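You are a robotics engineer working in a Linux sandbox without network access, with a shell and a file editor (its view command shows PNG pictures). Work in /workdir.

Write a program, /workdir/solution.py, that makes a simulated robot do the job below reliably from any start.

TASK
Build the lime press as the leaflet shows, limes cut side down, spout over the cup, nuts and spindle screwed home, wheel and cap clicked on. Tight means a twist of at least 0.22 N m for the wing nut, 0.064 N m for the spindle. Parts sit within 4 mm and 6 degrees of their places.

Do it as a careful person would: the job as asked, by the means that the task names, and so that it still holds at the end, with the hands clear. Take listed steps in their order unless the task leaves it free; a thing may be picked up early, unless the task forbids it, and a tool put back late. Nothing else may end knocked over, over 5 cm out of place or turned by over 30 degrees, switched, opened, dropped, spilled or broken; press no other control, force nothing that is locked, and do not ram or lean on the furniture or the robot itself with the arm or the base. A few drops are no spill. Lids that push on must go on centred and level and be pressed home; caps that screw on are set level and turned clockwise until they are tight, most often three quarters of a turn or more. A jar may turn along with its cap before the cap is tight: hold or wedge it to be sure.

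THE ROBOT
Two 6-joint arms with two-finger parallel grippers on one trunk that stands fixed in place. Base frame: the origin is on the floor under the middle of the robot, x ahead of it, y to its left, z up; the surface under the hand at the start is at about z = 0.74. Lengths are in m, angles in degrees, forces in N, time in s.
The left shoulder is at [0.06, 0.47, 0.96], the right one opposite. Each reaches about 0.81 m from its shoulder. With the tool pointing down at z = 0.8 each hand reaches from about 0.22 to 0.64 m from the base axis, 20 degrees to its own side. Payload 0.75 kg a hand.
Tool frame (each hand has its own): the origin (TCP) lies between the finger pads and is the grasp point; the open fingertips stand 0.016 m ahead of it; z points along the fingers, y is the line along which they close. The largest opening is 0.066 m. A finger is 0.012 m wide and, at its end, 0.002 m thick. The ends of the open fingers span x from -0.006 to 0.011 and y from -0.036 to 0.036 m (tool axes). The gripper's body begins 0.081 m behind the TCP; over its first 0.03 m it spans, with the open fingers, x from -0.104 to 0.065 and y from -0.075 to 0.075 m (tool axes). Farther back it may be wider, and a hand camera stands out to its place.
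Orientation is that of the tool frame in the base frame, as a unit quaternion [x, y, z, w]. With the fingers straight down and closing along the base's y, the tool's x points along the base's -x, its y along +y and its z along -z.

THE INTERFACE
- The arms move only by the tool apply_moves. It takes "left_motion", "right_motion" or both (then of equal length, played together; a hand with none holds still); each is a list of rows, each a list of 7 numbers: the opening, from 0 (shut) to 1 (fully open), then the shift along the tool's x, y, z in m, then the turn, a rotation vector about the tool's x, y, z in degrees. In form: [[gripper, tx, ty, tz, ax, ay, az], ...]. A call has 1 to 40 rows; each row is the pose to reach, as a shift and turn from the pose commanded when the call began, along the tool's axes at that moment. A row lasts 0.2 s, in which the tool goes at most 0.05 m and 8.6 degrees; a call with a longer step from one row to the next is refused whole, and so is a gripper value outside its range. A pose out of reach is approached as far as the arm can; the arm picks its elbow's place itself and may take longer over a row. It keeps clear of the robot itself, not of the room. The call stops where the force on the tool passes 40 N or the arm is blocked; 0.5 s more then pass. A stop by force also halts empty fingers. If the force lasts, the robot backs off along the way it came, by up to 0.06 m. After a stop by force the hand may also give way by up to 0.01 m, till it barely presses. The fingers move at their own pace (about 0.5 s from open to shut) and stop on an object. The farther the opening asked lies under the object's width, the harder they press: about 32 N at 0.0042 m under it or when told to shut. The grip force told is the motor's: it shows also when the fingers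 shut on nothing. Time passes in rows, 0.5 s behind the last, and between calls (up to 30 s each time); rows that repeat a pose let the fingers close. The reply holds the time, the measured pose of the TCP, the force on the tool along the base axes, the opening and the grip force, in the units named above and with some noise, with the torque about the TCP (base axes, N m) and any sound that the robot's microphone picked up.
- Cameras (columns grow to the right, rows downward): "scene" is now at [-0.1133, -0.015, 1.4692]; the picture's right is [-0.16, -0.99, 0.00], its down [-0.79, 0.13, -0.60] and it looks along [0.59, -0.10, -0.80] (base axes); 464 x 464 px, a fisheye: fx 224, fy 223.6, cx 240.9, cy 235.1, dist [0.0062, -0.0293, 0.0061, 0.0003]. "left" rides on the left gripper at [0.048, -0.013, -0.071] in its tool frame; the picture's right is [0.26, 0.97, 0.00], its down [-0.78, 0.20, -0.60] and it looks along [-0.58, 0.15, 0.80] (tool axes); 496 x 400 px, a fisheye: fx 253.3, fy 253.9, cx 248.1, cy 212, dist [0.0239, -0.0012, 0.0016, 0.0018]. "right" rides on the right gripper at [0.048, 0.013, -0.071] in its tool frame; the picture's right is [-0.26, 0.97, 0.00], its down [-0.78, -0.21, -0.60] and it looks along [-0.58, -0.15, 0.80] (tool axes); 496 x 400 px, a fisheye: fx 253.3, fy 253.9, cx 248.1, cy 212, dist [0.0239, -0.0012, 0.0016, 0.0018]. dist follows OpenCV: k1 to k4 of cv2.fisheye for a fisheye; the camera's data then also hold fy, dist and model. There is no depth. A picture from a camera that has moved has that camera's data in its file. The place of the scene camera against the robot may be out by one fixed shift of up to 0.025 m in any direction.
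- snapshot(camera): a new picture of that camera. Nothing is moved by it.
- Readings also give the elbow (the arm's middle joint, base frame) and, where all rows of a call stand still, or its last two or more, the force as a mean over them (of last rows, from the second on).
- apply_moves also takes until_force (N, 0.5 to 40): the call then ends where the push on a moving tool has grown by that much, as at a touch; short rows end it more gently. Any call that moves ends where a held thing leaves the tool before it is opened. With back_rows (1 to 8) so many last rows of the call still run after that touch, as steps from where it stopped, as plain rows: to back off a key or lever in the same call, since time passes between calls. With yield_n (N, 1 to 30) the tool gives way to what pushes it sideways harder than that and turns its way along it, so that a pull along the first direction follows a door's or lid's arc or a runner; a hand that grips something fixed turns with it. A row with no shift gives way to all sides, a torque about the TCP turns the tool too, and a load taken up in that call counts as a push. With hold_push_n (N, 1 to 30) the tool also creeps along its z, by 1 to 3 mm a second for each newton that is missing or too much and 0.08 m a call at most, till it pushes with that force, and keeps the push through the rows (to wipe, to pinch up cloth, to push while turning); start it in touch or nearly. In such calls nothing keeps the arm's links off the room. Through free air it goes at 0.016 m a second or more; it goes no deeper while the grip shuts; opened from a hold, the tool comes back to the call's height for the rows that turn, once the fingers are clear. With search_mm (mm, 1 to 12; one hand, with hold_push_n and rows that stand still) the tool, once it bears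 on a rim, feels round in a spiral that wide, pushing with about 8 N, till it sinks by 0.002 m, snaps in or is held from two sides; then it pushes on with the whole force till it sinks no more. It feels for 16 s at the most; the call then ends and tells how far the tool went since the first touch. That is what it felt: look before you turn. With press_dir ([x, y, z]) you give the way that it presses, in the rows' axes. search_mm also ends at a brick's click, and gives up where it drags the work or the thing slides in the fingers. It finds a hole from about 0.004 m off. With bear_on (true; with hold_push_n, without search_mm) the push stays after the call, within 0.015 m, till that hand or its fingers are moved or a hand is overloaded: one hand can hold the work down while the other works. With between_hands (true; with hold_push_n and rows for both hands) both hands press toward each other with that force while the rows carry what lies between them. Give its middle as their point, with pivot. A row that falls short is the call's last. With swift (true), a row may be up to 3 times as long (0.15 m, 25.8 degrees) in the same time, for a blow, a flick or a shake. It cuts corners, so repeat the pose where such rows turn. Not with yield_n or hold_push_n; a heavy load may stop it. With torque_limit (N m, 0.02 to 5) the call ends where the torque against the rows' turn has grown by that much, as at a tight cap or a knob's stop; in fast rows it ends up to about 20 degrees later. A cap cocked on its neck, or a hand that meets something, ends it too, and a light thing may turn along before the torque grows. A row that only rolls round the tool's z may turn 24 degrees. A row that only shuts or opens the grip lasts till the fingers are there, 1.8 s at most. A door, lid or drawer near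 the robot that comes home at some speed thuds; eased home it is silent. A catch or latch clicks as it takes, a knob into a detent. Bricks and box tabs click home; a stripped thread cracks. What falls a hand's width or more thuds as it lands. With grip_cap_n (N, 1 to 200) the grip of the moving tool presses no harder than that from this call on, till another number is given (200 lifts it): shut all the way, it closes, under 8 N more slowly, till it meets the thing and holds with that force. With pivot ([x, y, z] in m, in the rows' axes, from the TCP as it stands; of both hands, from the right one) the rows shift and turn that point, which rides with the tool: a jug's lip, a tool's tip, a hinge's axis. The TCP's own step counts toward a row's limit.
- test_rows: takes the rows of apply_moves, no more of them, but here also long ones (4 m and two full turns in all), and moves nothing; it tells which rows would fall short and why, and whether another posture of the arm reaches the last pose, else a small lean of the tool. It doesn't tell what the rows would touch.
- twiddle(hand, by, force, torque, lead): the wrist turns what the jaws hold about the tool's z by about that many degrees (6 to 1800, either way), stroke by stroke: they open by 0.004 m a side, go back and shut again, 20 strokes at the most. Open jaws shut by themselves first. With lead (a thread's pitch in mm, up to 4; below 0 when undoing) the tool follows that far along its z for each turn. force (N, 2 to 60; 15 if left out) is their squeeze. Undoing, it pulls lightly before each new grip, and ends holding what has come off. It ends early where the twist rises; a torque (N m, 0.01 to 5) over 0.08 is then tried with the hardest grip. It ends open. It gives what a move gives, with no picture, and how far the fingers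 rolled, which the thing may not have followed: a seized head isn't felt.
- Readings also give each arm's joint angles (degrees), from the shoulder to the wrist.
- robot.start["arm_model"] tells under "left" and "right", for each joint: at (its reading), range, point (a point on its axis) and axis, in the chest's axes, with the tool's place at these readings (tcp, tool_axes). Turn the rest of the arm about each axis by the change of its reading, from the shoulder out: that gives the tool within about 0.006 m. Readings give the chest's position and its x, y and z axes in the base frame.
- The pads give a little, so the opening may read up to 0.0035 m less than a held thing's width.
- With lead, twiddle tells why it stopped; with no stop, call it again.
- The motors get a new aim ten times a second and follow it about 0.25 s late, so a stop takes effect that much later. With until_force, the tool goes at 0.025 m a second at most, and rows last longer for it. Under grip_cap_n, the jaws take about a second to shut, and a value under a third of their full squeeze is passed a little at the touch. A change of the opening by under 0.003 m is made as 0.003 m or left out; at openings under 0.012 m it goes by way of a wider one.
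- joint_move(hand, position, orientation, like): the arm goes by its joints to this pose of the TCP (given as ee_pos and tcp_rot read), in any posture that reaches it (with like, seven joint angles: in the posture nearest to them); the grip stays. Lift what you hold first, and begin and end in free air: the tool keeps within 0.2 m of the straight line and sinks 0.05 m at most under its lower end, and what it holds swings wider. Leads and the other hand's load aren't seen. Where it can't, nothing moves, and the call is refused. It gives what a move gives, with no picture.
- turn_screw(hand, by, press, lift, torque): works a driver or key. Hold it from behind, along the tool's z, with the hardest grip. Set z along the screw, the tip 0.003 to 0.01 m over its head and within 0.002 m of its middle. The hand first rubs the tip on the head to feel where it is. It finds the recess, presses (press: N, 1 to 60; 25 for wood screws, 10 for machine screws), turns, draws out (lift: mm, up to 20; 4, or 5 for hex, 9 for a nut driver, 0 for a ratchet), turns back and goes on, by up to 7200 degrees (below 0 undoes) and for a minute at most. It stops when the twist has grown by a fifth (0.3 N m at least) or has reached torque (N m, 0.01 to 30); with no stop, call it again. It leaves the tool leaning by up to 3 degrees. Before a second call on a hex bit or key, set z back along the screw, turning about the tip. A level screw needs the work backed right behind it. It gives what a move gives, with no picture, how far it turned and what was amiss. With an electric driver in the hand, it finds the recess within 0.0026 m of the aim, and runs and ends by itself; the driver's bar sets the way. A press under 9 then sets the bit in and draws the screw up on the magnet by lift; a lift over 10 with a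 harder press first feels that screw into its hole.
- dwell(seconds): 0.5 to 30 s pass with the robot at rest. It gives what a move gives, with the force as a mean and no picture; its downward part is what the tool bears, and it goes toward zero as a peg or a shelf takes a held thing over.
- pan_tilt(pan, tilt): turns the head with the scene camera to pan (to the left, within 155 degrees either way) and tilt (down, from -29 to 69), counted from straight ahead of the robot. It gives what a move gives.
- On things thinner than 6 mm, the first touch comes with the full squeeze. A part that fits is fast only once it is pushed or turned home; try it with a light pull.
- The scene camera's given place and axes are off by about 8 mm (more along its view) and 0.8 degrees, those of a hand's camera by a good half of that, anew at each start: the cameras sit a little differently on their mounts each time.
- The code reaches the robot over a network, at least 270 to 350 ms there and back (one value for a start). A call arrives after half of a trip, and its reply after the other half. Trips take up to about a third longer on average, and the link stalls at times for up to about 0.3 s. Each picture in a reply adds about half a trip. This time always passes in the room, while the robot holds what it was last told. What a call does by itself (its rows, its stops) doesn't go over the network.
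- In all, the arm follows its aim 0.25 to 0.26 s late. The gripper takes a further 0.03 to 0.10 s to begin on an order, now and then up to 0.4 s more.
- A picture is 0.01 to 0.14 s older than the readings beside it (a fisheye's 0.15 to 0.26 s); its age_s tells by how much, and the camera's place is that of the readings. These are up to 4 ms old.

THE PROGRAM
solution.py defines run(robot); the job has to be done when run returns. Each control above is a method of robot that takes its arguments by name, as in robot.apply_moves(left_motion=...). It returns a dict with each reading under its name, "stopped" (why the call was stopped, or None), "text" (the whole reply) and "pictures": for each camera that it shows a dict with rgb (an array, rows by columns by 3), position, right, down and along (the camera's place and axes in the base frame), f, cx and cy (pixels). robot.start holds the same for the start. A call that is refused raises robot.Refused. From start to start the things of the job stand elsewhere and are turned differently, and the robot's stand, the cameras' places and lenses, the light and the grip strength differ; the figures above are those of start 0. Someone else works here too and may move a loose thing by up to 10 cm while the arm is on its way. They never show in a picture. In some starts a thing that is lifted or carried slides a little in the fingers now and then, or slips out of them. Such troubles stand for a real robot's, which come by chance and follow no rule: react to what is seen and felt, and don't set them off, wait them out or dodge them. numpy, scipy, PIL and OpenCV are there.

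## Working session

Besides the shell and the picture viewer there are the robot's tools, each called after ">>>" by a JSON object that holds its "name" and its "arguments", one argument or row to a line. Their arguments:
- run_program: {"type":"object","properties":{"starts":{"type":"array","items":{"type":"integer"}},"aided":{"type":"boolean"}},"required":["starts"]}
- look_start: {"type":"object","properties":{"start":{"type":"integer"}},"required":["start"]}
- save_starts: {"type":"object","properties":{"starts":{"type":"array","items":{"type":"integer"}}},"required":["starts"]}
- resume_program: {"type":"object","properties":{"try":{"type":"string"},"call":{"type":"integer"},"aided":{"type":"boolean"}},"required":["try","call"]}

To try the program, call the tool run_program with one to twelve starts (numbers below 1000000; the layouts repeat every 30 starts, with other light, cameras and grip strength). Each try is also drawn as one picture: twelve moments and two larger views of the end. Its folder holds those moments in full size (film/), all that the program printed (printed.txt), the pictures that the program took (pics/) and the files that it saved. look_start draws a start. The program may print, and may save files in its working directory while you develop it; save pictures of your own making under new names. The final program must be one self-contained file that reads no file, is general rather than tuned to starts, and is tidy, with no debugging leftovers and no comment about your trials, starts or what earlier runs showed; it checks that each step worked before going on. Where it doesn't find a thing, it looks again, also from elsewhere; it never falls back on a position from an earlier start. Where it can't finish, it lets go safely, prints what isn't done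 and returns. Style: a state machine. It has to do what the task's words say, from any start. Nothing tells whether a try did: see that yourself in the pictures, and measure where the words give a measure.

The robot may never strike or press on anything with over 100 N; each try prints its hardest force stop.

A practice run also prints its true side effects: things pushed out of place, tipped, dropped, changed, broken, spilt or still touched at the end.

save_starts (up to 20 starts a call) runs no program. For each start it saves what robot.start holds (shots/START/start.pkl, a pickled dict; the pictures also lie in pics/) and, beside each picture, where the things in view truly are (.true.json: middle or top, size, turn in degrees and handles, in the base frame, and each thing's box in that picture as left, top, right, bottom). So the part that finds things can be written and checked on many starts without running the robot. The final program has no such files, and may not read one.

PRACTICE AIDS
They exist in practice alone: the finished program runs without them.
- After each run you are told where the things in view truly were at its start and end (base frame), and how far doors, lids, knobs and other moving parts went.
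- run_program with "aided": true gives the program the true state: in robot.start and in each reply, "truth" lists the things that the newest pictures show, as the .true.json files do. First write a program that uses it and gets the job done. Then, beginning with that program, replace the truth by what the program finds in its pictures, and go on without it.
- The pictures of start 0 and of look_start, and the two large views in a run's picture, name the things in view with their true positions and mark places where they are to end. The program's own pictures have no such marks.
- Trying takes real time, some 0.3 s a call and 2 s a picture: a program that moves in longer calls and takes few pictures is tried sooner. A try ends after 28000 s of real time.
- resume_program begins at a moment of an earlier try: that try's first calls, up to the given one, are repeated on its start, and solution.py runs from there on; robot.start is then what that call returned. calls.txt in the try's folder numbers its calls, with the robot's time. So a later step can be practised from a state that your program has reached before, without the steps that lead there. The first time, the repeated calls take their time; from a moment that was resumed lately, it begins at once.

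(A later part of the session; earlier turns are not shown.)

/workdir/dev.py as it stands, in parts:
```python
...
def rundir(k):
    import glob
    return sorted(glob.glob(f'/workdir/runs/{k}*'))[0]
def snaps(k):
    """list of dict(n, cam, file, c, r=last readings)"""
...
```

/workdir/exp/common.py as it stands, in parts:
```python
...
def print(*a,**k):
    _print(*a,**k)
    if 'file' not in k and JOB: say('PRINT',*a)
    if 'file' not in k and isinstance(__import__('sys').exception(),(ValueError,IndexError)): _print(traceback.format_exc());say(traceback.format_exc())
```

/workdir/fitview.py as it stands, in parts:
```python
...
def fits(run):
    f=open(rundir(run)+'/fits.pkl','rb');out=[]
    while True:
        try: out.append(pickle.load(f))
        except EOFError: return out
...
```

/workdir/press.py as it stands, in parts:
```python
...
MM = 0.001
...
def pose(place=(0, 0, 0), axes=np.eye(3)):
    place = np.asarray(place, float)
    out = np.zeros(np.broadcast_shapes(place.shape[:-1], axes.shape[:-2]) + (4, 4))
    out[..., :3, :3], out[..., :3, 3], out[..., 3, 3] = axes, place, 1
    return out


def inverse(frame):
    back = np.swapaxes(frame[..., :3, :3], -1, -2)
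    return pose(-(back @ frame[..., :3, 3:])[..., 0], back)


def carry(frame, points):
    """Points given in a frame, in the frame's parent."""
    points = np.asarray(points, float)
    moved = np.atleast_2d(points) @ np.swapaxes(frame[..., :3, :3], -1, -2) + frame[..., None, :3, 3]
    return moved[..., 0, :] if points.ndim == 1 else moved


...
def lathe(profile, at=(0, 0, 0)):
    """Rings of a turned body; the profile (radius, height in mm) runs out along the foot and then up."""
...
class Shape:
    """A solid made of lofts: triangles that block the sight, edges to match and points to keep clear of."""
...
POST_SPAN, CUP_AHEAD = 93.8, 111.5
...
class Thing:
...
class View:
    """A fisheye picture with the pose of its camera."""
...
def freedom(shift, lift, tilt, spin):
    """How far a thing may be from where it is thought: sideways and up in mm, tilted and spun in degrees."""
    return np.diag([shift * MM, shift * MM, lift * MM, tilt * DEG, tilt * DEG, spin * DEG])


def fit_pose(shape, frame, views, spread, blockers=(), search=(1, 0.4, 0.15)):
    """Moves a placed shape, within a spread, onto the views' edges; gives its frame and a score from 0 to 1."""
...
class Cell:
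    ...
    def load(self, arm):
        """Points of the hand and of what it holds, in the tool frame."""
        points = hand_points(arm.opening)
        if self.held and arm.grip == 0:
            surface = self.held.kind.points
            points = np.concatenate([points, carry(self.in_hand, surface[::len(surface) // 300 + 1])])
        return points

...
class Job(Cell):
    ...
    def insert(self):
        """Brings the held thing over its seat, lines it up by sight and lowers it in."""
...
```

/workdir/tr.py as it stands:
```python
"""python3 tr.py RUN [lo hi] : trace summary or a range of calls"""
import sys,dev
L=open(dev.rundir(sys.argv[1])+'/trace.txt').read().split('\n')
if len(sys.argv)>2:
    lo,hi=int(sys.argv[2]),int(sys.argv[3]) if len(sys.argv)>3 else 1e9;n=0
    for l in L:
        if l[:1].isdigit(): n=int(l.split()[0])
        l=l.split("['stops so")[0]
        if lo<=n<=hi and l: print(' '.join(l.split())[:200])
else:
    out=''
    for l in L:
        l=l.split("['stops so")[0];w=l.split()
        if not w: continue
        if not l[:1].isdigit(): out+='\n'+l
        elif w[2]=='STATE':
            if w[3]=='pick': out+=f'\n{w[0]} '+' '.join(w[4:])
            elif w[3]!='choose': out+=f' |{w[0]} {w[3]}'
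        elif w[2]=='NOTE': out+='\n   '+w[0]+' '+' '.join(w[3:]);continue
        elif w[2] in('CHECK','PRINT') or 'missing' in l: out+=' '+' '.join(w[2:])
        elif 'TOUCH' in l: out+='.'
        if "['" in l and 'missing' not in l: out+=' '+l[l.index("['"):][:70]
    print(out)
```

```bash
cd /workdir && python3 tr.py 033 655 708 | cut -c1-190
```

```text
655 1567s/1311 fit washer [655] 0.38 [ 0.2 -0.6 0.5] [-0.4 2.3 0.1] 0.0s
655 1567s/1311 STATE choose
655 1567s/1311 STATE pick left washer seat w21 lean10
656 1575s/1316 r 29 [ 300. -400. 1030.] err [-0.3 -0.9 -2.2] [-0.2 -0.4 -0. ] F [6.1 2.2 3.4] op28.2
657 1582s/1320 l 26 [284.1 29.7 783.8] err [ 0.2 -3.3 -2.1] [-0.1 0.2 -0. ] F [ 0.6 -1.4 3.3] op65.9
658 1582s/1321 fit washer [658] 0.44 [-1.7 -1.4 -0.1] [ 0. -0. 0.] 0.1s
659 1585s/1323 l 5 [312.1 35.5 768.8] err [1.2 0.6 2. ] [ 0. 0.1 -0.1] F [-2.6 6. 2.8] op34.9
660 1585s/1324 fit washer [658, 660] 0.52 [-0.1 -0.1 0. ] [-0. -0. -0.] 0.1s
661 1587s/1325 l 1 [312. 35.4 764.5] err [-1.8 1.6 -0.1] [-0. -0.2 -0.1] F [-3.1 9.1 2. ] op34.9
662 1588s/1325 l 2 [312. 35.4 759. ] err [-1.3 1.1 0.4] [ 0. -0.1 -0.1] F [ 0.5 -2.1 2.6] op34.9
663 1589s/1326 l 1 [312. 35.4 759. ] err [-0.5 0.2 1.6] [ 0. 0. -0.1] F [ 3.2 -5.8 -3.2] op34.9
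664 1591s/1327 l 2 TOUCH [312. 35.4 755. ] err [-0.3 -0. -2.4] [ 0. -0.2 0.3] F [-0.4 2.1 8.7] op34.9
665 1592s/1328 l open 0.0 -> 19.8 sq32 moved [-1.1 -7. 0.1]
666 1594s/1330 l 4 [305.7 31.9 781.9] err [ 0.1 -0.5 -0.4] [-0.1 -0.2 0.1] F [ 2.6 -5.6 -4.3] op19.8
666 1594s/1330 STATE insert left washer seat w21 lean10
667 1599s/1334 l 14 [374. 97.1 980.1] err [0.5 0.5 2. ] [-0.1 -0.1 -0.2] F [ 10.3 -12.1 2.1] op19.8
668 1599s/1336 fit HELD washer [668] 0.46 [-0.3 0.1 -0.3] [-0.1 -0.3 -0. ] 0.1s
668 1599s/1336 fit base [668] 0.47 [-0.1 -0. 0.2] [-0.1 -0.1 0.2] 0.1s
669 1602s/1339 l 7 [397.8 114.7 960.7] err [ 0.8 -0.1 0.6] [-0.2 0.1 -0.2] F [-1.1 -0.2 2.7] op19.8
670 1602s/1340 fit HELD washer [670] 0.51 [ 0.2 -0.1 -0.5] [-1. -8.6 -0.2] 0.1s
670 1602s/1340 fit base [668, 670] 0.50 [ 0. -0.1 -0.1] [-0. 0. 0.] 0.1s
671 1605s/1342 l 3 [399.5 112.8 955.8] err [ 1.3 1.1 -0.2] [-0.1 0.1 -0.2] F [-9.9 11.2 -3.8] op19.8
672 1606s/1344 l 2 [399.5 112.8 952.8] err [ 1.1 -0.3 3.2] [0. 0.6 0.2] F [-9.9 11.7 -3.3] op19.8
673 1608s/1346 l 2 [399.5 112.8 952.8] err [-0.2 -0.9 -1. ] [ 0.1 -0. 0.2] F [-10.1 11.7 -3.7] op19.8
674 1609s/1347 l 1 [399.5 112.8 952.8] err [-0.6 -0.2 -1. ] [-0.1 -0.1 -0.2] F [ 10.1 -11.8 2.1] op19.8
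675 1610s/1349 l 1 [399.5 112.8 952.8] err [-0.6 -0.3 0.4] [ 0.1 -0. 0.3] F [ 5.6 -5.6 -0.6] op19.8
676 1611s/1350 l 1 [399.5 112.8 952.8] err [-0.1 0.3 1.4] [-0.1 0.1 -0.1] F [ 10.7 -10.8 0.6] op19.8
677 1614s/1353 l 4 TOUCH [399.5 112.8 944.3] err [ 0.3 0.4 -4.5] [-0.1 -0.3 -0.1] F [ 8.8 -9.1 3. ] op19.8
678 1614s/1354 fit HELD washer [678] 0.41 [ 0.2 -0. -0.6] [-0.1 -0.3 -0. ] 0.1s
679 1616s/1356 l 2 [399.6 112.8 958.6] err [-0.4 0. -0.1] [-0.1 -0. -0.1] F [-9.2 11.3 -3.4] op19.8
680 1616s/1357 fit HELD washer [680] 0.42 [ 0.3 -0. -0.6] [-0. -0.5 0. ] 0.1s
680 1616s/1357 fit base [668, 680] 0.50 [-0. 0.1 0. ] [-0. -0. 0.] 0.1s
681 1618s/1359 l 2 [399.7 112.8 955. ] err [-0.3 -0.2 0.5] [0.2 0.2 0.3] F [-9.7 10.6 -2.9] op19.8
682 1620s/1361 l 2 [399.7 112.8 952. ] err [-0.6 -0.2 1.1] [ 0. 0. -0.1] F [ 13.1 -14. 1.4] op19.8
683 1622s/1365 l 4 TOUCH [399.6 112.8 943.5] err [ 0.7 0.3 -3.6] [ 0. -0.3 -0.2] F [ 10.4 -10.5 2.8] op19.8
684 1622s/1366 fit HELD washer [684] 0.46 [ 0.1 -0. -0.3] [-0.1 -0.3 -0. ] 0.0s
685 1624s/1369 l 2 [399.6 112.9 958.9] err [ 0. 0.6 -1.1] [ 0. -0. 0.2] F [-9.2 12.1 -3.8] op19.8
686 1624s/1370 fit HELD washer [686] 0.44 [ 0.1 -0.1 -0.3] [-0. -0.3 -0. ] 0.0s
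686 1624s/1371 fit base [668, 686] 0.49 [ 0.1 -0.1 0. ] [ 0. -0. 0.] 0.1s
687 1626s/1372 l 3 [399.1 113.6 955.7] err [-1. 0.2 1.7] [0.1 0.2 0.1] F [ 13.3 -14.9 2.3] op19.8
688 1628s/1374 l 1 [399.1 113.6 952.7] err [-0. -0.6 -0.1] [0.1 0.2 0.1] F [ 9.4 -10.4 0.7] op19.8
689 1629s/1375 l 1 [399.1 113.6 952.7] err [ 0.2 -0.6 0.4] [-0. -0.1 -0.4] F [ 12.2 -14.8 1.7] op19.8
690 1630s/1377 l 1 [399.1 113.6 952.7] err [ 0.4 0.2 -1.9] [-0.2 -0.3 -0. ] F [-9.9 12.5 -3.3] op19.8
691 1633s/1380 l 6 TOUCH [399.1 113.6 944.2] err [ 1.7 -0.1 -4.1] [-0.2 -0.2 0. ] F [ 6.5 -7.1 13.5] op19.8
692 1633s/1382 fit HELD washer [692] 0.59 [ 0.2 0.1 -0.9] [-0.1 -0.6 -0. ] 0.1s
693 1635s/1385 l 2 [399.4 112.9 958.3] err [-0.1 -0.2 0.5] [-0. 0.1 -0.1] F [-9.1 10.8 -5. ] op19.8
694 1635s/1386 fit HELD washer [694] 0.55 [ 0.1 0.2 -0.5] [-0.2 -0.5 -0.1] 0.0s
694 1635s/1386 fit base [668, 694] 0.50 [-0.2 -0. -0.1] [ 0. -0. -0.] 0.1s
695 1637s/1388 l 2 [399.9 112. 955. ] err [ 0. 0. -0.1] [-0.1 -0. -0. ] F [-0.3 -0.2 2.9] op19.8
696 1639s/1390 l 2 [399.9 112. 952. ] err [-0.2 -0.5 3.3] [0.2 0.4 0.1] F [ 10.4 -12. 3.2] op19.8
697 1640s/1392 l 2 [399.9 112. 952. ] err [ 1.5 0.4 -3.7] [-0. -0.1 -0.1] F [-2.8 3.3 -2.7] op19.8
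698 1642s/1395 l 3 [399.9 112. 952. ] err [0. 0.3 3.6] [ 0.1 0.4 -0. ] F [-0.3 0.9 0.9] op19.8
699 1643s/1397 l 2 [399.9 112. 952. ] err [ 0.2 -0.6 1.6] [0.1 0.2 0.2] F [-7.3 8.8 -3.2] op19.8
700 1645s/1399 l 1 [399.9 112. 952. ] err [ 0.1 -0.5 1.5] [0. 0.2 0.1] F [-1.3 2. 0.1] op19.8
701 1647s/1401 l 4 TOUCH [399.9 112. 943.5] err [ 0.1 0.8 -1.2] [-0.1 -0. -0.3] F [ 7.2 -7.6 3.1] op19.8
702 1647s/1402 fit HELD washer [702] 0.58 [ 0.1 0. -0.7] [-0.1 -0.5 -0. ] 0.1s
703 1649s/1405 l 3 TOUCH [399.9 112. 933.5] err [ 0.4 0.7 -1.1] [-0.1 0.1 -0.2] F [ 11.2 -11.9 0.3] op19.8
704 1651s/1407 l open 28.2 -> 27.8 sq0 moved [ 0.1 0. -0.1]
705 1653s/1408 l 5 [400.5 112.5 974.8] err [ 1. 0.6 -1.6] [-0.2 -0.2 -0.2] F [-5.8 6.2 -2.2] op27.8
705 1653s/1408 STATE check left washer seat w21 lean10
706 1655s/1409 l open 66.0 -> 65.9 sq0 moved [ 0.4 -0.4 -0.1]
708 1658s/1411 l 4 [386.8 132.7 981.8] err [-1. -1.4 -0.7] [0.1 0.1 0. ] F [ 11. -13.5 2.5] op65.9
```

```bash
cd /workdir && cat off.py tmp/probes.py exp/common.py exp/full.py cfg.sh; ls runs | tail -12
```

```text
"""offline replay helpers"""
import sys,pickle,glob,json,cv2,numpy as np
sys.path.insert(0,'/workdir')
import press as P
from dev import readlog,rundir,snaps
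np.set_printoptions(precision=3,suppress=True,linewidth=170)
class Fake:
    def __init__(s,run):
        s.dir=rundir(run);s.log=readlog(s.dir);s.start=s.log[0][3]
        for c,p in s.start['pictures'].items(): p['rgb']=cv2.imread(f'{s.dir}/pics/000_{c}.png')[...,::-1]
def load(run,arms=None,lo=0,hi=1e9):
    f=None if arms else Fake(run)
    arms=arms or [P.Arm(f,'left'),P.Arm(f,'right')];views=[]
    for s in snaps(run):
        if not lo<=s['n']<=hi: continue
        pic=dict(s['c']);pic['rgb']=cv2.imread(s['file'])[...,::-1]
        if s['cam']=='scene': v=P.View(pic)
        else:
            a=arms[s['cam']=='right'];a.take_reading(s['r']);v=P.View(pic,a)
        v.n=s['n'];views.append(v)
    return arms,views
def truth(start):
    out=[]
    for t in json.load(open(f'/workdir/shots/{start%30}/pics/000_scene.true.json')) if 0 else []: pass
    return out
import os
def calibrated(run,extra=None,hi=40):
    """arms and views of a survey run, calibration cached"""
    arms,views=load(run,hi=hi);f=f'/workdir/tmp/cal_{os.path.basename(rundir(run))}.pkl'
    if not os.path.exists(f):
        P.calibrate(arms,views);pickle.dump(([(a.offset,a.sag,a.mount) for a in arms],[v.frame for v in views]),open(f,'wb'))
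    c,fr=pickle.load(open(f,'rb'))
    for a,(o,s,m) in zip(arms,c): a.offset,a.sag,a.mount=o,s,m
    for v,k in zip(views,fr): v.locate();v.frame=k
    return arms,views
def rect(v,o,ex,ey,w,h,s):
    """picture laid on the plane through o (centre), ex to the right, ey up; w,h in mm; s px/mm"""
    gx=(np.arange(int(w*s))+.5)/s-w/2;gy=h/2-(np.arange(int(h*s))+.5)/s
    pts=np.array(o)+(gx[None,:,None]*np.array(ex)+gy[:,None,None]*np.array(ey))*1e-3
    return cv2.remap(np.ascontiguousarray(v.rgb[...,::-1]),v.pixels(pts).astype(np.float32),None,cv2.INTER_CUBIC)
def tile(ims,cols,out='/workdir/tmp/a.png'):
    H=max(i.shape[0] for i in ims);W=max(i.shape[1] for i in ims)
    ims=[np.pad(i,((0,H-i.shape[0]+2),(0,W-i.shape[1]+2),(0,0))) for i in ims];cols=min(cols,len(ims))
    while len(ims)%cols: ims.append(ims[0]*0)
    cv2.imwrite(out,np.vstack([np.hstack(ims[i:i+cols]) for i in range(0,len(ims),cols)]))
def label(im,t): cv2.putText(im,str(t),(4,16),0,0.5,(0,0,255),1,cv2.LINE_AA);return im
def things(start):
    seen={}
    for f in glob.glob(f'/workdir/shots/{start%30}/pics/*.true.json'):
        for t in json.load(open(f))['things']: seen[(t['name'],tuple(t['centre']))]=t
    return list(seen.values())
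def tri(pairs):
    A=np.zeros((3,3));b=np.zeros(3)
    for v,uv in pairs:
        r=v.frame[:3,:3]@v.local_rays(np.array(uv,float));M=np.eye(3)-np.outer(r,r);A+=M;b+=M@v.eye
    return np.linalg.solve(A,b)
def overlay(v,items,c=None,w=None,size=420,blockers=()):
    """crop about c (w metres wide) with the edges of items=[(shape,frame)]"""
    im=np.ascontiguousarray(v.rgb[...,::-1])
    if c is None: u0=np.array([248,200.]);half=248
    else: u0=v.pixels(np.array(c));half=max(12,w/2*253/P.length(np.array(c)-v.eye))
    k=size/2/half;M=np.array([[-k,0,size/2+k*u0[0]],[0,-k,size/2+k*u0[1]]])
    out=cv2.warpAffine(im,M,(size,size),flags=cv2.INTER_CUBIC)
    for i,(sh,f) in enumerate(items):
        _,px,_=P.seen_edges(sh,f,v,list(blockers)+[P.Thing(next(n for n,k in P.KINDS.items() if k is it[0]),it[1]) for j,it in enumerate(items) if j!=i],400)
        for p in px@M[:,:2].T+M[:,2]: cv2.circle(out,tuple(np.round(p*16).astype(int).tolist()),14,(255,0,255),-1,cv2.LINE_AA,4)
    return label(out,getattr(v,'n',''))
def survey_run(k):
    return os.path.basename([d for d in sorted(glob.glob(f'/workdir/runs/0*_start{k}')) if os.path.basename(d)[:3] in ('007','011','012','013')][0])
def ck(run,n):
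    """job dict of a checkpoint"""
    import dev
    dev.CLASSES.update(Arm=P.Arm,Thing=P.Thing,Transfer=P.Transfer,Grasp=P.Grasp,View=P.View)
    class Un(pickle.Unpickler):
        def persistent_load(s,p): return None if p=='robot' else P.SEATS[p[1]] if p[0]=='seat' else P.GRASPS[p[1]][p[2]]
    return Un(open(f'{rundir(run)}/ck_{n}.pkl','rb')).load()[1]
import re,glob,sys
for d in sorted(glob.glob('runs/0[23]*')):
    try: L=open(d+'/trace.txt').read().split('\n')
    except: continue
    if int(d[5:8])<int(sys.argv[1]): continue
    name=None;prev='';out=''
    for l in L:
        w=l.split()
        if len(w)>2 and w[2]=='STATE':
            if out: print(d[5:8],out)
            out='';name=w[5] if w[3]=='insert' else None
            if name: out=name
        elif name and 'TOUCH' in l:
            v=[np for np in re.findall(r'\[([^\]]*)\]',l)]
            e=v[1].split();F=v[3].split()
            out+=(' | ' if 'TOUCH' not in prev else ' > ')+f'{e[2]} F{F[2]}'
        prev=l
# ---- practice harness
import dev,time,pickle,os,json,traceback
np.set_printoptions(precision=1,suppress=True,linewidth=200)
T0=time.time();TR=open('trace.txt','w');JOB=None;FITS=open('fits.pkl','wb')
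def say(*a):
    r=JOB.robot;print(f'{r.n} {max(x.reply["clock"] for x in JOB.arms):.0f}s/{time.time()-T0:.0f}',*a,file=TR,flush=True)
def sounds(arm):
    return [l for l in arm.reply['text'].split('\n') if l and not l.startswith(('left','right','clock','chest','head','stops so'))]
_look=Arm.look
def look(arm):
    v=_look(arm);v.n=JOB.robot.n;return v
Arm.look=look
_refit=refit
def refit(thing,views,others,*spread,**kw):
    f0=thing.frame;t0=time.process_time();s=_refit(thing,views,others,*spread,**kw);T=views[-1].tool
    d=carry(thing.frame,thing.kind.middle)-carry(f0,thing.kind.middle);r=rotation_vector(thing.frame[:3,:3]@f0[:3,:3].T)
    held=thing is JOB.held
    say('   fit','HELD' if held else '',thing.name,[v.n for v in views],f'{s:.2f}',T[:3,:3].T@d*1e3,T[:3,:3].T@r/DEG,f'{time.process_time()-t0:.1f}s')
    pickle.dump(dict(name=thing.name,held=held,views=[(v.n,v.frame,v.tool,v.opening,v.arm.side,v.arm.mount) for v in views],start=f0,frame=thing.frame,score=s,spread=spread,others=[(o.name,o.frame) for o in others if o is not thing]),FITS);FITS.flush()
    return s
_follow=Arm.follow
def follow(arm,path,rest=1,free=True,**kw):
    st=_follow(arm,path,rest,free,**kw);g=arm.tool_at(np.asarray(path)[-1]);e=inverse(g)@arm.tool
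    say('  ',arm.side[0],len(path),'' if free else 'TOUCH',g[:3,3]*1e3,'err',e[:3,3]*1e3,rotation_vector(e[:3,:3])/DEG,'F',arm.force,f'op{arm.opening*1e3:.1f}',st or '',sounds(arm) or '')
    return st
Arm.follow=follow
_open=Arm.set_opening
def set_opening(arm,w,*a,**kw):
    t=arm.tool;_open(arm,w,*a,**kw);say('  ',arm.side[0],f'open {w*1e3:.1f} -> {arm.opening*1e3:.1f} sq{arm.squeeze:.0f} moved',(inverse(t)@arm.tool)[:3,3]*1e3,sounds(arm) or '')
Arm.set_opening=set_opening
_roll=Arm.roll
def roll(arm,angle,step,advance=0.,**kw):
    q=arm.motor[5];st=_roll(arm,angle,step,advance,**kw);m=np.array(arm.reply[arm.side+'_moment'])
    say(f'   roll {angle/DEG:.0f}@{step/DEG:.0f} q6 {q/DEG:.0f}->{arm.motor[5]/DEG:.0f} z{(arm.tool[2,3]-TABLE)*1e3:.1f} Mz{m[2]:.2f} Fz{arm.force[2]:.1f} op{arm.opening*1e3:.1f}',(st or '')[:70],sounds(arm)[1 if st else 0:] or '');return st
Arm.roll=roll
def dump(job,state):
    class Pk(pickle.Pickler):
        def persistent_id(s,o):
            if o is job.robot: return 'robot'
            if isinstance(o,Seat): return ('seat',SEATS.index(o))
            if isinstance(o,Grasp): return next(('grasp',k,g.index(o)) for k,g in GRASPS.items() if o in g)
            if isinstance(o,(Arm,Thing,Transfer,Grasp,View,Lost,Failed)): return None
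        def reducer_override(s,o):
            if isinstance(o,type) and o.__name__ in ('Arm','Thing','Transfer','Grasp','View'): return (dev.klass,(o.__name__,))
            return NotImplemented
    d={k:v for k,v in job.__dict__.items() if k not in('views','trouble') and not callable(v)}
    Pk(open(f'ck_{job.robot.n}.pkl','wb')).dump((state.__name__ if state else None,d))
def restore(job,f):
    dev.CLASSES.update(Arm=Arm,Thing=Thing,Transfer=Transfer,Grasp=Grasp,View=View)
    class Un(pickle.Unpickler):
        def persistent_load(s,p): return job.robot if p=='robot' else SEATS[p[1]] if p[0]=='seat' else GRASPS[p[1]][p[2]]
    name,d=Un(open(f,'rb')).load();job.__dict__.update(d)
    for a in job.arms:
        a.snapped=False
        if a.learnt_lag.ndim==2: a.learnt_lag=np.zeros(6);a.adrift=True
        if 'clock' in job.robot.start: a.take_reading(job.robot.start)
    return getattr(job,name) if name else None
def begin(robot):
    global JOB
    cfg=json.load(open('/workdir/tmp/cfg.json'));robot=dev.Log(robot)
    if cfg.get('resume'):
        d=dev.rundir(cfg['resume'][0]);n=cfg['resume'][1]
        s0=pickle.load(open('/workdir/shots/0/start.pkl','rb'))
        now=robot.start;robot.start=s0;JOB=Job(robot);robot.start=now;robot.n=n
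        state=restore(JOB,f'{d}/ck_{n}.pkl');JOB.troubles=0;JOB.__dict__.update(cfg.get('set',{}))
        return JOB,getattr(JOB,cfg['state']) if 'state' in cfg else state,cfg
    JOB=Job(robot);return JOB,JOB.survey,cfg
def drive(job,state,stop=lambda job,state:False):
    while state and not stop(job,state):
        t=job.transfer;t0=time.process_time()
        say('STATE',state.__name__,*((t.arm.side,t.thing.name,'seat' if t.seat else 'stage',t.grasp and f'w{t.grasp.width*1e3:.0f} lean{angle_between(t.grasp.tool[:3,2],-Z)/DEG:.0f}') if t and state.__name__ not in('choose','drag','locate','search') else ()))
        try: name=state.__name__;state=job.step(state)
        except Exception: print(traceback.format_exc());say(traceback.format_exc());return None
        if name in('locate',): say([(t.name,round(t.score,2)) for t in job.things if t.score<.33],'missing',job.missing())
        if name=='check' and state.__name__=='choose':
            off=inverse(t.seat.on(job.base)@t.end_turn)@t.thing.frame;say('CHECK',t.thing.name,off[:3,3]*1e3,rotation_vector(off[:3,:3])/DEG,bool(t.thing.seat))
        dump(job,state)
    return state
_print=print
def print(*a,**k):
    _print(*a,**k)
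    if 'file' not in k and JOB: say('PRINT',*a)
    if 'file' not in k and isinstance(__import__('sys').exception(),(ValueError,IndexError)): _print(traceback.format_exc());say(traceback.format_exc())
def run(robot):
    job,state,cfg=begin(robot)
    def stop(job,state):
        return state.__name__==cfg.get('at','insert') and job.transfer.thing.name==cfg.get('until') or job.troubles>cfg.get('troubles',99)
    drive(job,state,stop)
    print('clock',job.arms[0].reply['clock'],'calls',job.robot.n,'cpu',round(time.process_time()),'real',round(time.time()-T0))
echo "$1" > /workdir/tmp/cfg.json; cd /workdir && python3 build.py ${2:-exp/full.py}
023_start0
024_start0
025_start0
026_start0
027_start0
028_start0
029_start0
030_start33
031_start47
032_start55
033_start46
mock
```

```bash
cd /workdir && cat src/10_arm.py; sed -n 1,40p src/00_head.py
```

```text
# ---------------------------------------------------------------- arms

UPPER_ARM = np.array([0.05955, 0, 0.3])
FOREARM = 0.3
HAND = 0.1997
FULL_OPENING = 0.066
JOINT_LOW = np.array([-120, -100, 22, -130, 6, -170]) * DEG
JOINT_HIGH = np.array([120, 71, 172, 130, 122, 170]) * DEG
WRIST_REACH = 0.585
BEARING, STIFFNESS = 9, 0.9 / MM
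STICKING = np.array([0.12, 0.74, 0.37, 0.1, 0.19, 0.15]) * DEG
DROOP = np.array([(0, 0.1, 0, 0, 0.07, 0), (0, 0.165, 0.135, 1, 0.7, 0)]) * DEG


def chain(shoulder, q):
    """Elbow, wrist, joint axes and tool pose for joint angles q (..., 6)."""
    q = np.moveaxis(np.asarray(q), -1, 0)
    waist = turn(Z, q[0])
    elbow = shoulder + waist @ turn(Y, q[1]) @ UPPER_ARM
    fore = waist @ turn(Y, q[1] + q[2])
    wrist = elbow + FOREARM * fore[..., 2]
    rolled = fore @ turn(Z, q[3])
    tool = rolled @ turn(Y, q[4]) @ turn(Z, q[5])
    axes = np.stack([waist[..., 2], waist[..., 1], waist[..., 1],
                     fore[..., 2], rolled[..., 1], tool[..., 2]], -2)
    return elbow, wrist, axes, pose(wrist + HAND * tool[..., 2], tool)


def joints_for(shoulder, tool):
    """Joint angles for tool poses, with the elbow up and the wrist bent down; NaN where they are out of reach."""
    wrist = tool[..., :3, 3] - HAND * tool[..., :3, 2] - shoulder
    upper, bend = length(UPPER_ARM), np.arctan2(UPPER_ARM[0], UPPER_ARM[2])
    cosine = (length(wrist) ** 2 - upper ** 2 - FOREARM ** 2) / (2 * upper * FOREARM)
    fold = np.arccos(np.where(np.abs(cosine) <= 1, cosine, np.nan))
    waist = bearing(wrist)
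    lift = (np.arctan2(length(wrist[..., :2]), wrist[..., 2]) - bend
            - np.arctan2(FOREARM * np.sin(fold), upper + FOREARM * np.cos(fold)))
    m = np.swapaxes(turn(Z, waist) @ turn(Y, lift + fold + bend), -1, -2) @ tool[..., :3, :3]
    return np.stack([waist, lift, fold + bend, np.arctan2(m[..., 1, 2], m[..., 0, 2]),
                     np.arccos(np.clip(m[..., 2, 2], -1, 1)), np.arctan2(m[..., 2, 1], -m[..., 2, 0])], -1)


def joint_margin(q):
    """Angle left to the nearest joint limit, the stretched elbow or the straight wrist."""
    return np.nan_to_num(np.minimum(q - JOINT_LOW, JOINT_HIGH - q).min(-1), nan=-1)


def jacobian(shoulder, q):
    elbow, wrist, axes, tool = chain(shoulder, q)
    pivots = np.array([shoulder, shoulder, elbow, wrist, wrist, wrist])
    return np.hstack([np.cross(axes, tool[:3, 3] - pivots), axes]).T


def weight_torques(shoulder, q):
    """Rough torque of the arm's own weight about each joint."""
    elbow, wrist, axes, tool = chain(shoulder, q)
    hand = wrist + 0.1 * tool[..., :3, 2]
    at_wrist = 6.0 * (hand - wrist)
    at_elbow = 6.0 * (hand - elbow) + 4.4 * (wrist - elbow)
    at_shoulder = at_elbow + 17.0 * (elbow - shoulder)
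    levers = np.stack([at_shoulder, at_shoulder, at_elbow, at_wrist, at_wrist, at_wrist], -2)
    return (axes * np.cross(levers, -Z)).sum(-1)


class Arm:
    """One arm. Poses are true ones: the motors' offsets and their friction are allowed for."""

    def __init__(self, robot, side):
        self.robot, self.side = robot, side
        self.sign = 1 if side == "left" else -1
        self.shoulder = np.array(robot.start["chest position"]) + [0.06, 0.47 * self.sign, 0]
        self.reading_signs = np.array([-self.sign, 1, 1, -self.sign, 1, -self.sign])
        self.offset, self.sag = np.zeros(6), np.zeros(6)
        self.take_reading(robot.start)
        picture = robot.start["pictures"][side]
        self.mount = inverse(self.tool) @ given_camera(picture)
        self.aim = self.motor.copy()
        self.wanted = self.motor.copy()
        self.heading = np.zeros(6)
        self.learnt_lag = np.zeros(6)
        self.grip, self.snapped, self.adrift = 1.0, False, True

    def take_reading(self, reply):
        """Merges the joint, elbow and tool readings into the motors' angles."""
        self.reply = reply
        read = {name: np.array(reply[f"{self.side}_{name}"])
                for name in ("joint angles", "ee_pos", "tcp_rot", "elbow", "opening", "grip_force", "contact_force")}
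        q = np.delete(read["joint angles"], 2) * DEG * self.reading_signs
        elbow, _, axes, tool = chain(self.shoulder, q)
        spin = rotation_vector(Rotation.from_quat(read["tcp_rot"]).as_matrix() @ tool[:3, :3].T)
        elbow_slope = np.cross(axes, elbow - self.shoulder).T * [1, 1, 0, 0, 0, 0]
        slope = np.vstack([jacobian(self.shoulder, q), elbow_slope, np.eye(6)])
        miss = np.concatenate([read["ee_pos"] - tool[:3, 3], spin, read["elbow"] - elbow, np.zeros(6)])
        noise = np.repeat([0.1 * MM, 0.05 * DEG, 0.2 * MM, 0.04 * DEG, 0.04 * DEG], 3)
        self.motor = q + np.linalg.lstsq(slope / noise[:, None], miss / noise, rcond=None)[0]
        self.opening, self.squeeze = float(read["opening"]), float(read["grip_force"])
        self.force = read["contact_force"]

    def true_angles(self, motor):
        return motor + self.offset + self.sag * weight_torques(self.shoulder, motor)

    def motor_angles(self, q):
        return q - self.offset - self.sag * weight_torques(self.shoulder, q - self.offset)

    def tool_at(self, q):
        return chain(self.shoulder, q)[3]

    @property
    def q(self):
        return self.true_angles(self.motor)

    @property
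    def tool(self):
        return self.tool_at(self.q)

    @property
    def intended(self):
        return self.tool_at(self.true_angles(self.wanted))

    def solve(self, tool):
        return joints_for(self.shoulder, tool)

    def lag(self, motor, heading):
        """How far the joints stay from their aim after moving the given way."""
        return DROOP[0] + DROOP[1] * weight_torques(self.shoulder, motor) + self.learnt_lag - heading * STICKING

    def play(self, rows, **options):
        """One call of rows; returns why the robot stopped or fell short, or None."""
        self.take_reading(self.robot.apply_moves(**{f"{self.side}_motion": rows}, **options))
        self.listen(self.reply)
        stopped = self.reply["stopped"] or ("out of reach" if "out of reach" in self.reply["text"] else None)
        if stopped:
            self.lose_aim()
        return stopped

    def listen(self, reply):
        self.snapped = self.snapped or any(sound in str(reply.get("heard")) for sound in ("snap", "click"))

    def send(self, aims, **options):
        """Plays motor aims as rows."""
        tools = self.tool_at(np.array([self.aim, *aims]))
        steps = np.concatenate([tools[:1], *[between(a, b, 0.048, 8.4 * DEG) for a, b in zip(tools, tools[1:])]])
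        for first in range(0, len(steps) - 1, 40):
            if stopped := self.play(self.rows(steps[first], steps[first + 1:first + 41]), **options):
                return stopped
        self.aim = aims[-1]
        return None

    def rows(self, start, tools):
        steps = inverse(start) @ tools
        turns = rotation_vector(steps[:, :3, :3]) / DEG
        return np.column_stack([np.full(len(steps), self.grip), steps[:, :3, 3], turns]).tolist()

    def lose_aim(self):
        """After a stop the robot aims at about where it is."""
        self.wanted, self.heading, self.adrift = self.motor.copy(), np.zeros(6), True
        self.aim = self.motor - self.lag(self.motor, self.heading)

    def relax(self):
        """Takes the push off by aiming at where the arm is."""
        self.wanted, self.heading = self.motor.copy(), np.zeros(6)
        self.send([self.motor - self.lag(self.motor, self.heading)] * 2)

    def aims_for(self, path):
        """Motor aims that make the joints pass through the true angles of a path."""
        aims = []
        for motor in self.motor_angles(np.asarray(path)):
            self.heading = np.clip(self.heading + (motor - self.wanted) / (0.05 * DEG), -1, 1)
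            self.wanted = motor
            aims.append(motor - self.lag(motor, self.heading))
        return aims

    def follow(self, path, rest=1, free=True, **options):
        """Moves through true joint angles. A move in free air begins where the arm is, not where it was meant to
        be, and the lag at its end is learnt."""
        if free:
            self.wanted = self.motor.copy()
        aims = self.aims_for(path)
        stopped = self.send(aims + aims[-1:] * rest, **options)
        if free and rest and not stopped and self.force[2] < BEARING:
            miss = np.clip(self.motor - self.wanted, -0.6 * DEG, 0.6 * DEG)
            self.learnt_lag = np.clip(self.learnt_lag + 0.25 * miss, -0.8 * DEG, 0.8 * DEG)
            self.wanted = self.motor.copy()
        return stopped

    def line(self, start, goal, step=0.02, level_first=False):
        """True joint angles along the straight way between tool poses, or first across and then down."""
        stops = [start, shifted(goal, (start - goal)[2, 3] * Z), goal] if level_first else [start, goal]
        path = self.solve(np.concatenate([between(a, b, step) for a, b in zip(stops, stops[1:])]))
        if joint_margin(path).min() < -3 * DEG:
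            raise Failed(f"the {self.side} arm can't reach")
        return path

    def jump(self, q):
        """Goes by the joints to true angles; afterwards the aim is known exactly."""
        self.heading, self.adrift = np.zeros(6), False
        aim = self.motor_angles(q) - self.lag(q, self.heading)
        tool = self.tool_at(aim)
        like = np.insert(aim * self.reading_signs / DEG, 2, 0)
        self.take_reading(self.robot.joint_move(
            hand=self.side, position=tool[:3, 3].tolist(),
            orientation=Rotation.from_matrix(tool[:3, :3]).as_quat().tolist(), like=like.tolist()))
        self.aim, self.wanted = aim, self.motor.copy()

    def roll(self, angle, step, advance=0.0, **options):
        """Sets the fingers, advances along the hand's axis and turns about it."""
        angles = np.linspace(0, angle, int(abs(angle) / step) + 2)[0 if advance else 1:]
        rows = [[self.grip] + [0] * 6] + [[self.grip, 0, 0, advance, 0, 0, float(angle / DEG)] for angle in angles]
        self.aim, self.wanted = (self.solve(self.tool_at(q) @ pose(advance * Z)) + [0, 0, 0, 0, 0, angle]
                                 for q in (self.aim, self.wanted))
        return self.play(rows, **options)

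    def set_opening(self, width, rest=2, **options):
        self.grip = float(np.clip(width / FULL_OPENING, 0, 1))
        self.send([self.aim] * rest, **options)

    def look(self):
        reply = self.robot.snapshot(camera=self.side)
        self.listen(reply)
        return View(reply["pictures"][self.side], self)
"""Builds the lime screw press with two arms and their hand cameras."""
import itertools
from collections import Counter
from dataclasses import dataclass, field, replace
from functools import cached_property

import cv2
import numpy as np
from scipy.optimize import linear_sum_assignment
from scipy.spatial.transform import Rotation

MM = 0.001
DEG = np.pi / 180
TABLE = 0.74
X, Y, Z = np.eye(3)


class Failed(Exception):
    """A step did not work out."""


class Lost(Failed):
    """A thing has to be looked for anew."""

    def __init__(self, thing, why="isn't where it should be"):
        super().__init__(f"the {thing.name} {why}")
        self.thing = thing


# ---------------------------------------------------------------- geometry

def turn(axis, angle):
    """Rotation matrices about an axis; the angle may be an array."""
    angle = np.asarray(angle, float)[..., None, None]
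    k = np.cross(np.eye(3), unit(np.asarray(axis, float)))
    return np.eye(3) + np.sin(angle) * k + (1 - np.cos(angle)) * (k @ k)


def pose(place=(0, 0, 0), axes=np.eye(3)):
    place = np.asarray(place, float)
```

```bash
cd /workdir && cat > tmp/rods.py <<'EOF'
import sys;sys.path.insert(0,'/workdir')
from off import *
from press import *
ROD=Shape(lathe([(0,165),(3.75,165),(3.75,195),(0,195)]),spacing=1*MM)
def recs(run):
    f=open(rundir(run)+'/fits.pkl','rb');out=[]
    while True:
        try: out.append(pickle.load(f))
        except EOFError: return out
def mkview(run,S,rec):
    n,frame,tool,opening,side,mount=rec
    s=S[n];pic=dict(s['c']);pic['rgb']=cv2.imread(s['file'])[...,::-1]
    v=View(pic);v.frame=frame;v.tool=tool;v.opening=opening;v.n=n
    class A: pass
    v.arm=A();v.arm.mount=mount;return v
for run in sys.argv[1:]:
    R=recs(run);S={s['n']:s for s in snaps(run)};held={}
    for i,r in enumerate(R):
        if r['held']: held[r['views'][0][0]]=r
        if r['name']=='base' and len(r['views'])==2 and R[i-1]['held'] and R[i-1]['name'] in('sleeve','washer','nut') and R[i+1]['held']:
            vs=[mkview(run,S,x) for x in r['views']]
            for v in vs: v.load=[Thing(held[v.n]['name'],held[v.n]['frame'])]
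            B=r['frame'];h=R[i+1];loc=carry(inverse(B),h['frame'][:3,3])/MM
            y=np.sign(loc[1])*POST_SPAN
            f0=B@pose((0,y*MM,0));oth=[Thing(n,f) for n,f in r['others'] if n!='base']
            f,sc=fit_pose(ROD,f0,vs,freedom(2,1.5,0.1,0.1),oth)
            d=carry(inverse(f0),carry(f,np.array([0,0,.195])))/MM-[0,0,195]
            A=vs[-1].tool[:3,:3].T@B[:3,:3]
            print(run,[v.n for v in vs],h['name'],'rod',(A@d).round(1),f'{sc:.2f}','| thing',(A@(loc-[0,y,loc[2]])).round(1),f'z{loc[2]:.1f}','IN' if loc[2]<193 else 'blocked')
EOF
python3 tmp/rods.py 030 031 032 033
```

```text
032 [434, 436] sleeve rod [ 0.1 -0.1  0.3] 0.31 | thing [-0.2 -0.3 -0. ] z186.5 IN
032 [479, 481] sleeve rod [-0.5  0.6 -0.2] 0.24 | thing [-0.3 -0.   0. ] z189.4 IN
032 [570, 572] washer rod [1.2 0.4 0.2] 0.39 | thing [-1.4 -1.  -0. ] z193.5 blocked
032 [570, 582] washer rod [1.  0.3 0.1] 0.37 | thing [ 0.8  0.  -0.1] z188.2 IN
032 [623, 625] washer rod [-0.  -0.1 -0.1] 0.32 | thing [-0.4  0.  -0. ] z190.3 IN
032 [666, 668] nut rod [-0.9  0.1 -0.3] 0.27 | thing [ 0.3 -0.3 -0. ] z190.0 IN
032 [762, 764] nut rod [-0.1 -0.1 -0. ] 0.33 | thing [-1.4 -1.4 -0. ] z196.1 blocked
032 [762, 772] nut rod [ 0.   0.2 -0.2] 0.34 | thing [-0.2 -0.1  0. ] z192.4 IN
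033 [471, 473] sleeve rod [-0.1  0.1  0. ] 0.30 | thing [0.2 0.4 0. ] z189.4 IN
033 [514, 516] sleeve rod [-0.   0.1  0.1] 0.29 | thing [-0.   0.3  0. ] z188.1 IN
033 [621, 623] washer rod [ 0.1 -0.  -0.1] 0.46 | thing [-0.5  0.2  0.1] z188.8 IN
033 [668, 670] washer rod [-0.7  0.7 -0.4] 0.31 | thing [-1.2  0.5 -0.2] z193.9 blocked
033 [668, 680] washer rod [-0.2  0.4  0.1] 0.31 | thing [-0.6  0.4 -0.2] z192.2 IN
033 [668, 686] washer rod [-0.3  0.3 -0.2] 0.32 | thing [0.8 0.2 0.3] z194.2 blocked
033 [668, 694] washer rod [-0.1  0.2 -0.2] 0.31 | thing [-1.1  0.8 -0.4] z190.1 IN
033 [783, 785] nut rod [-0.  -0.1 -0.1] 0.26 | thing [0.1 0.2 0. ] z190.6 IN
033 [873, 875] nut rod [ 0.1 -0.3 -0.2] 0.29 | thing [ 0.1 -0.5  0. ] z190.4 IN
```

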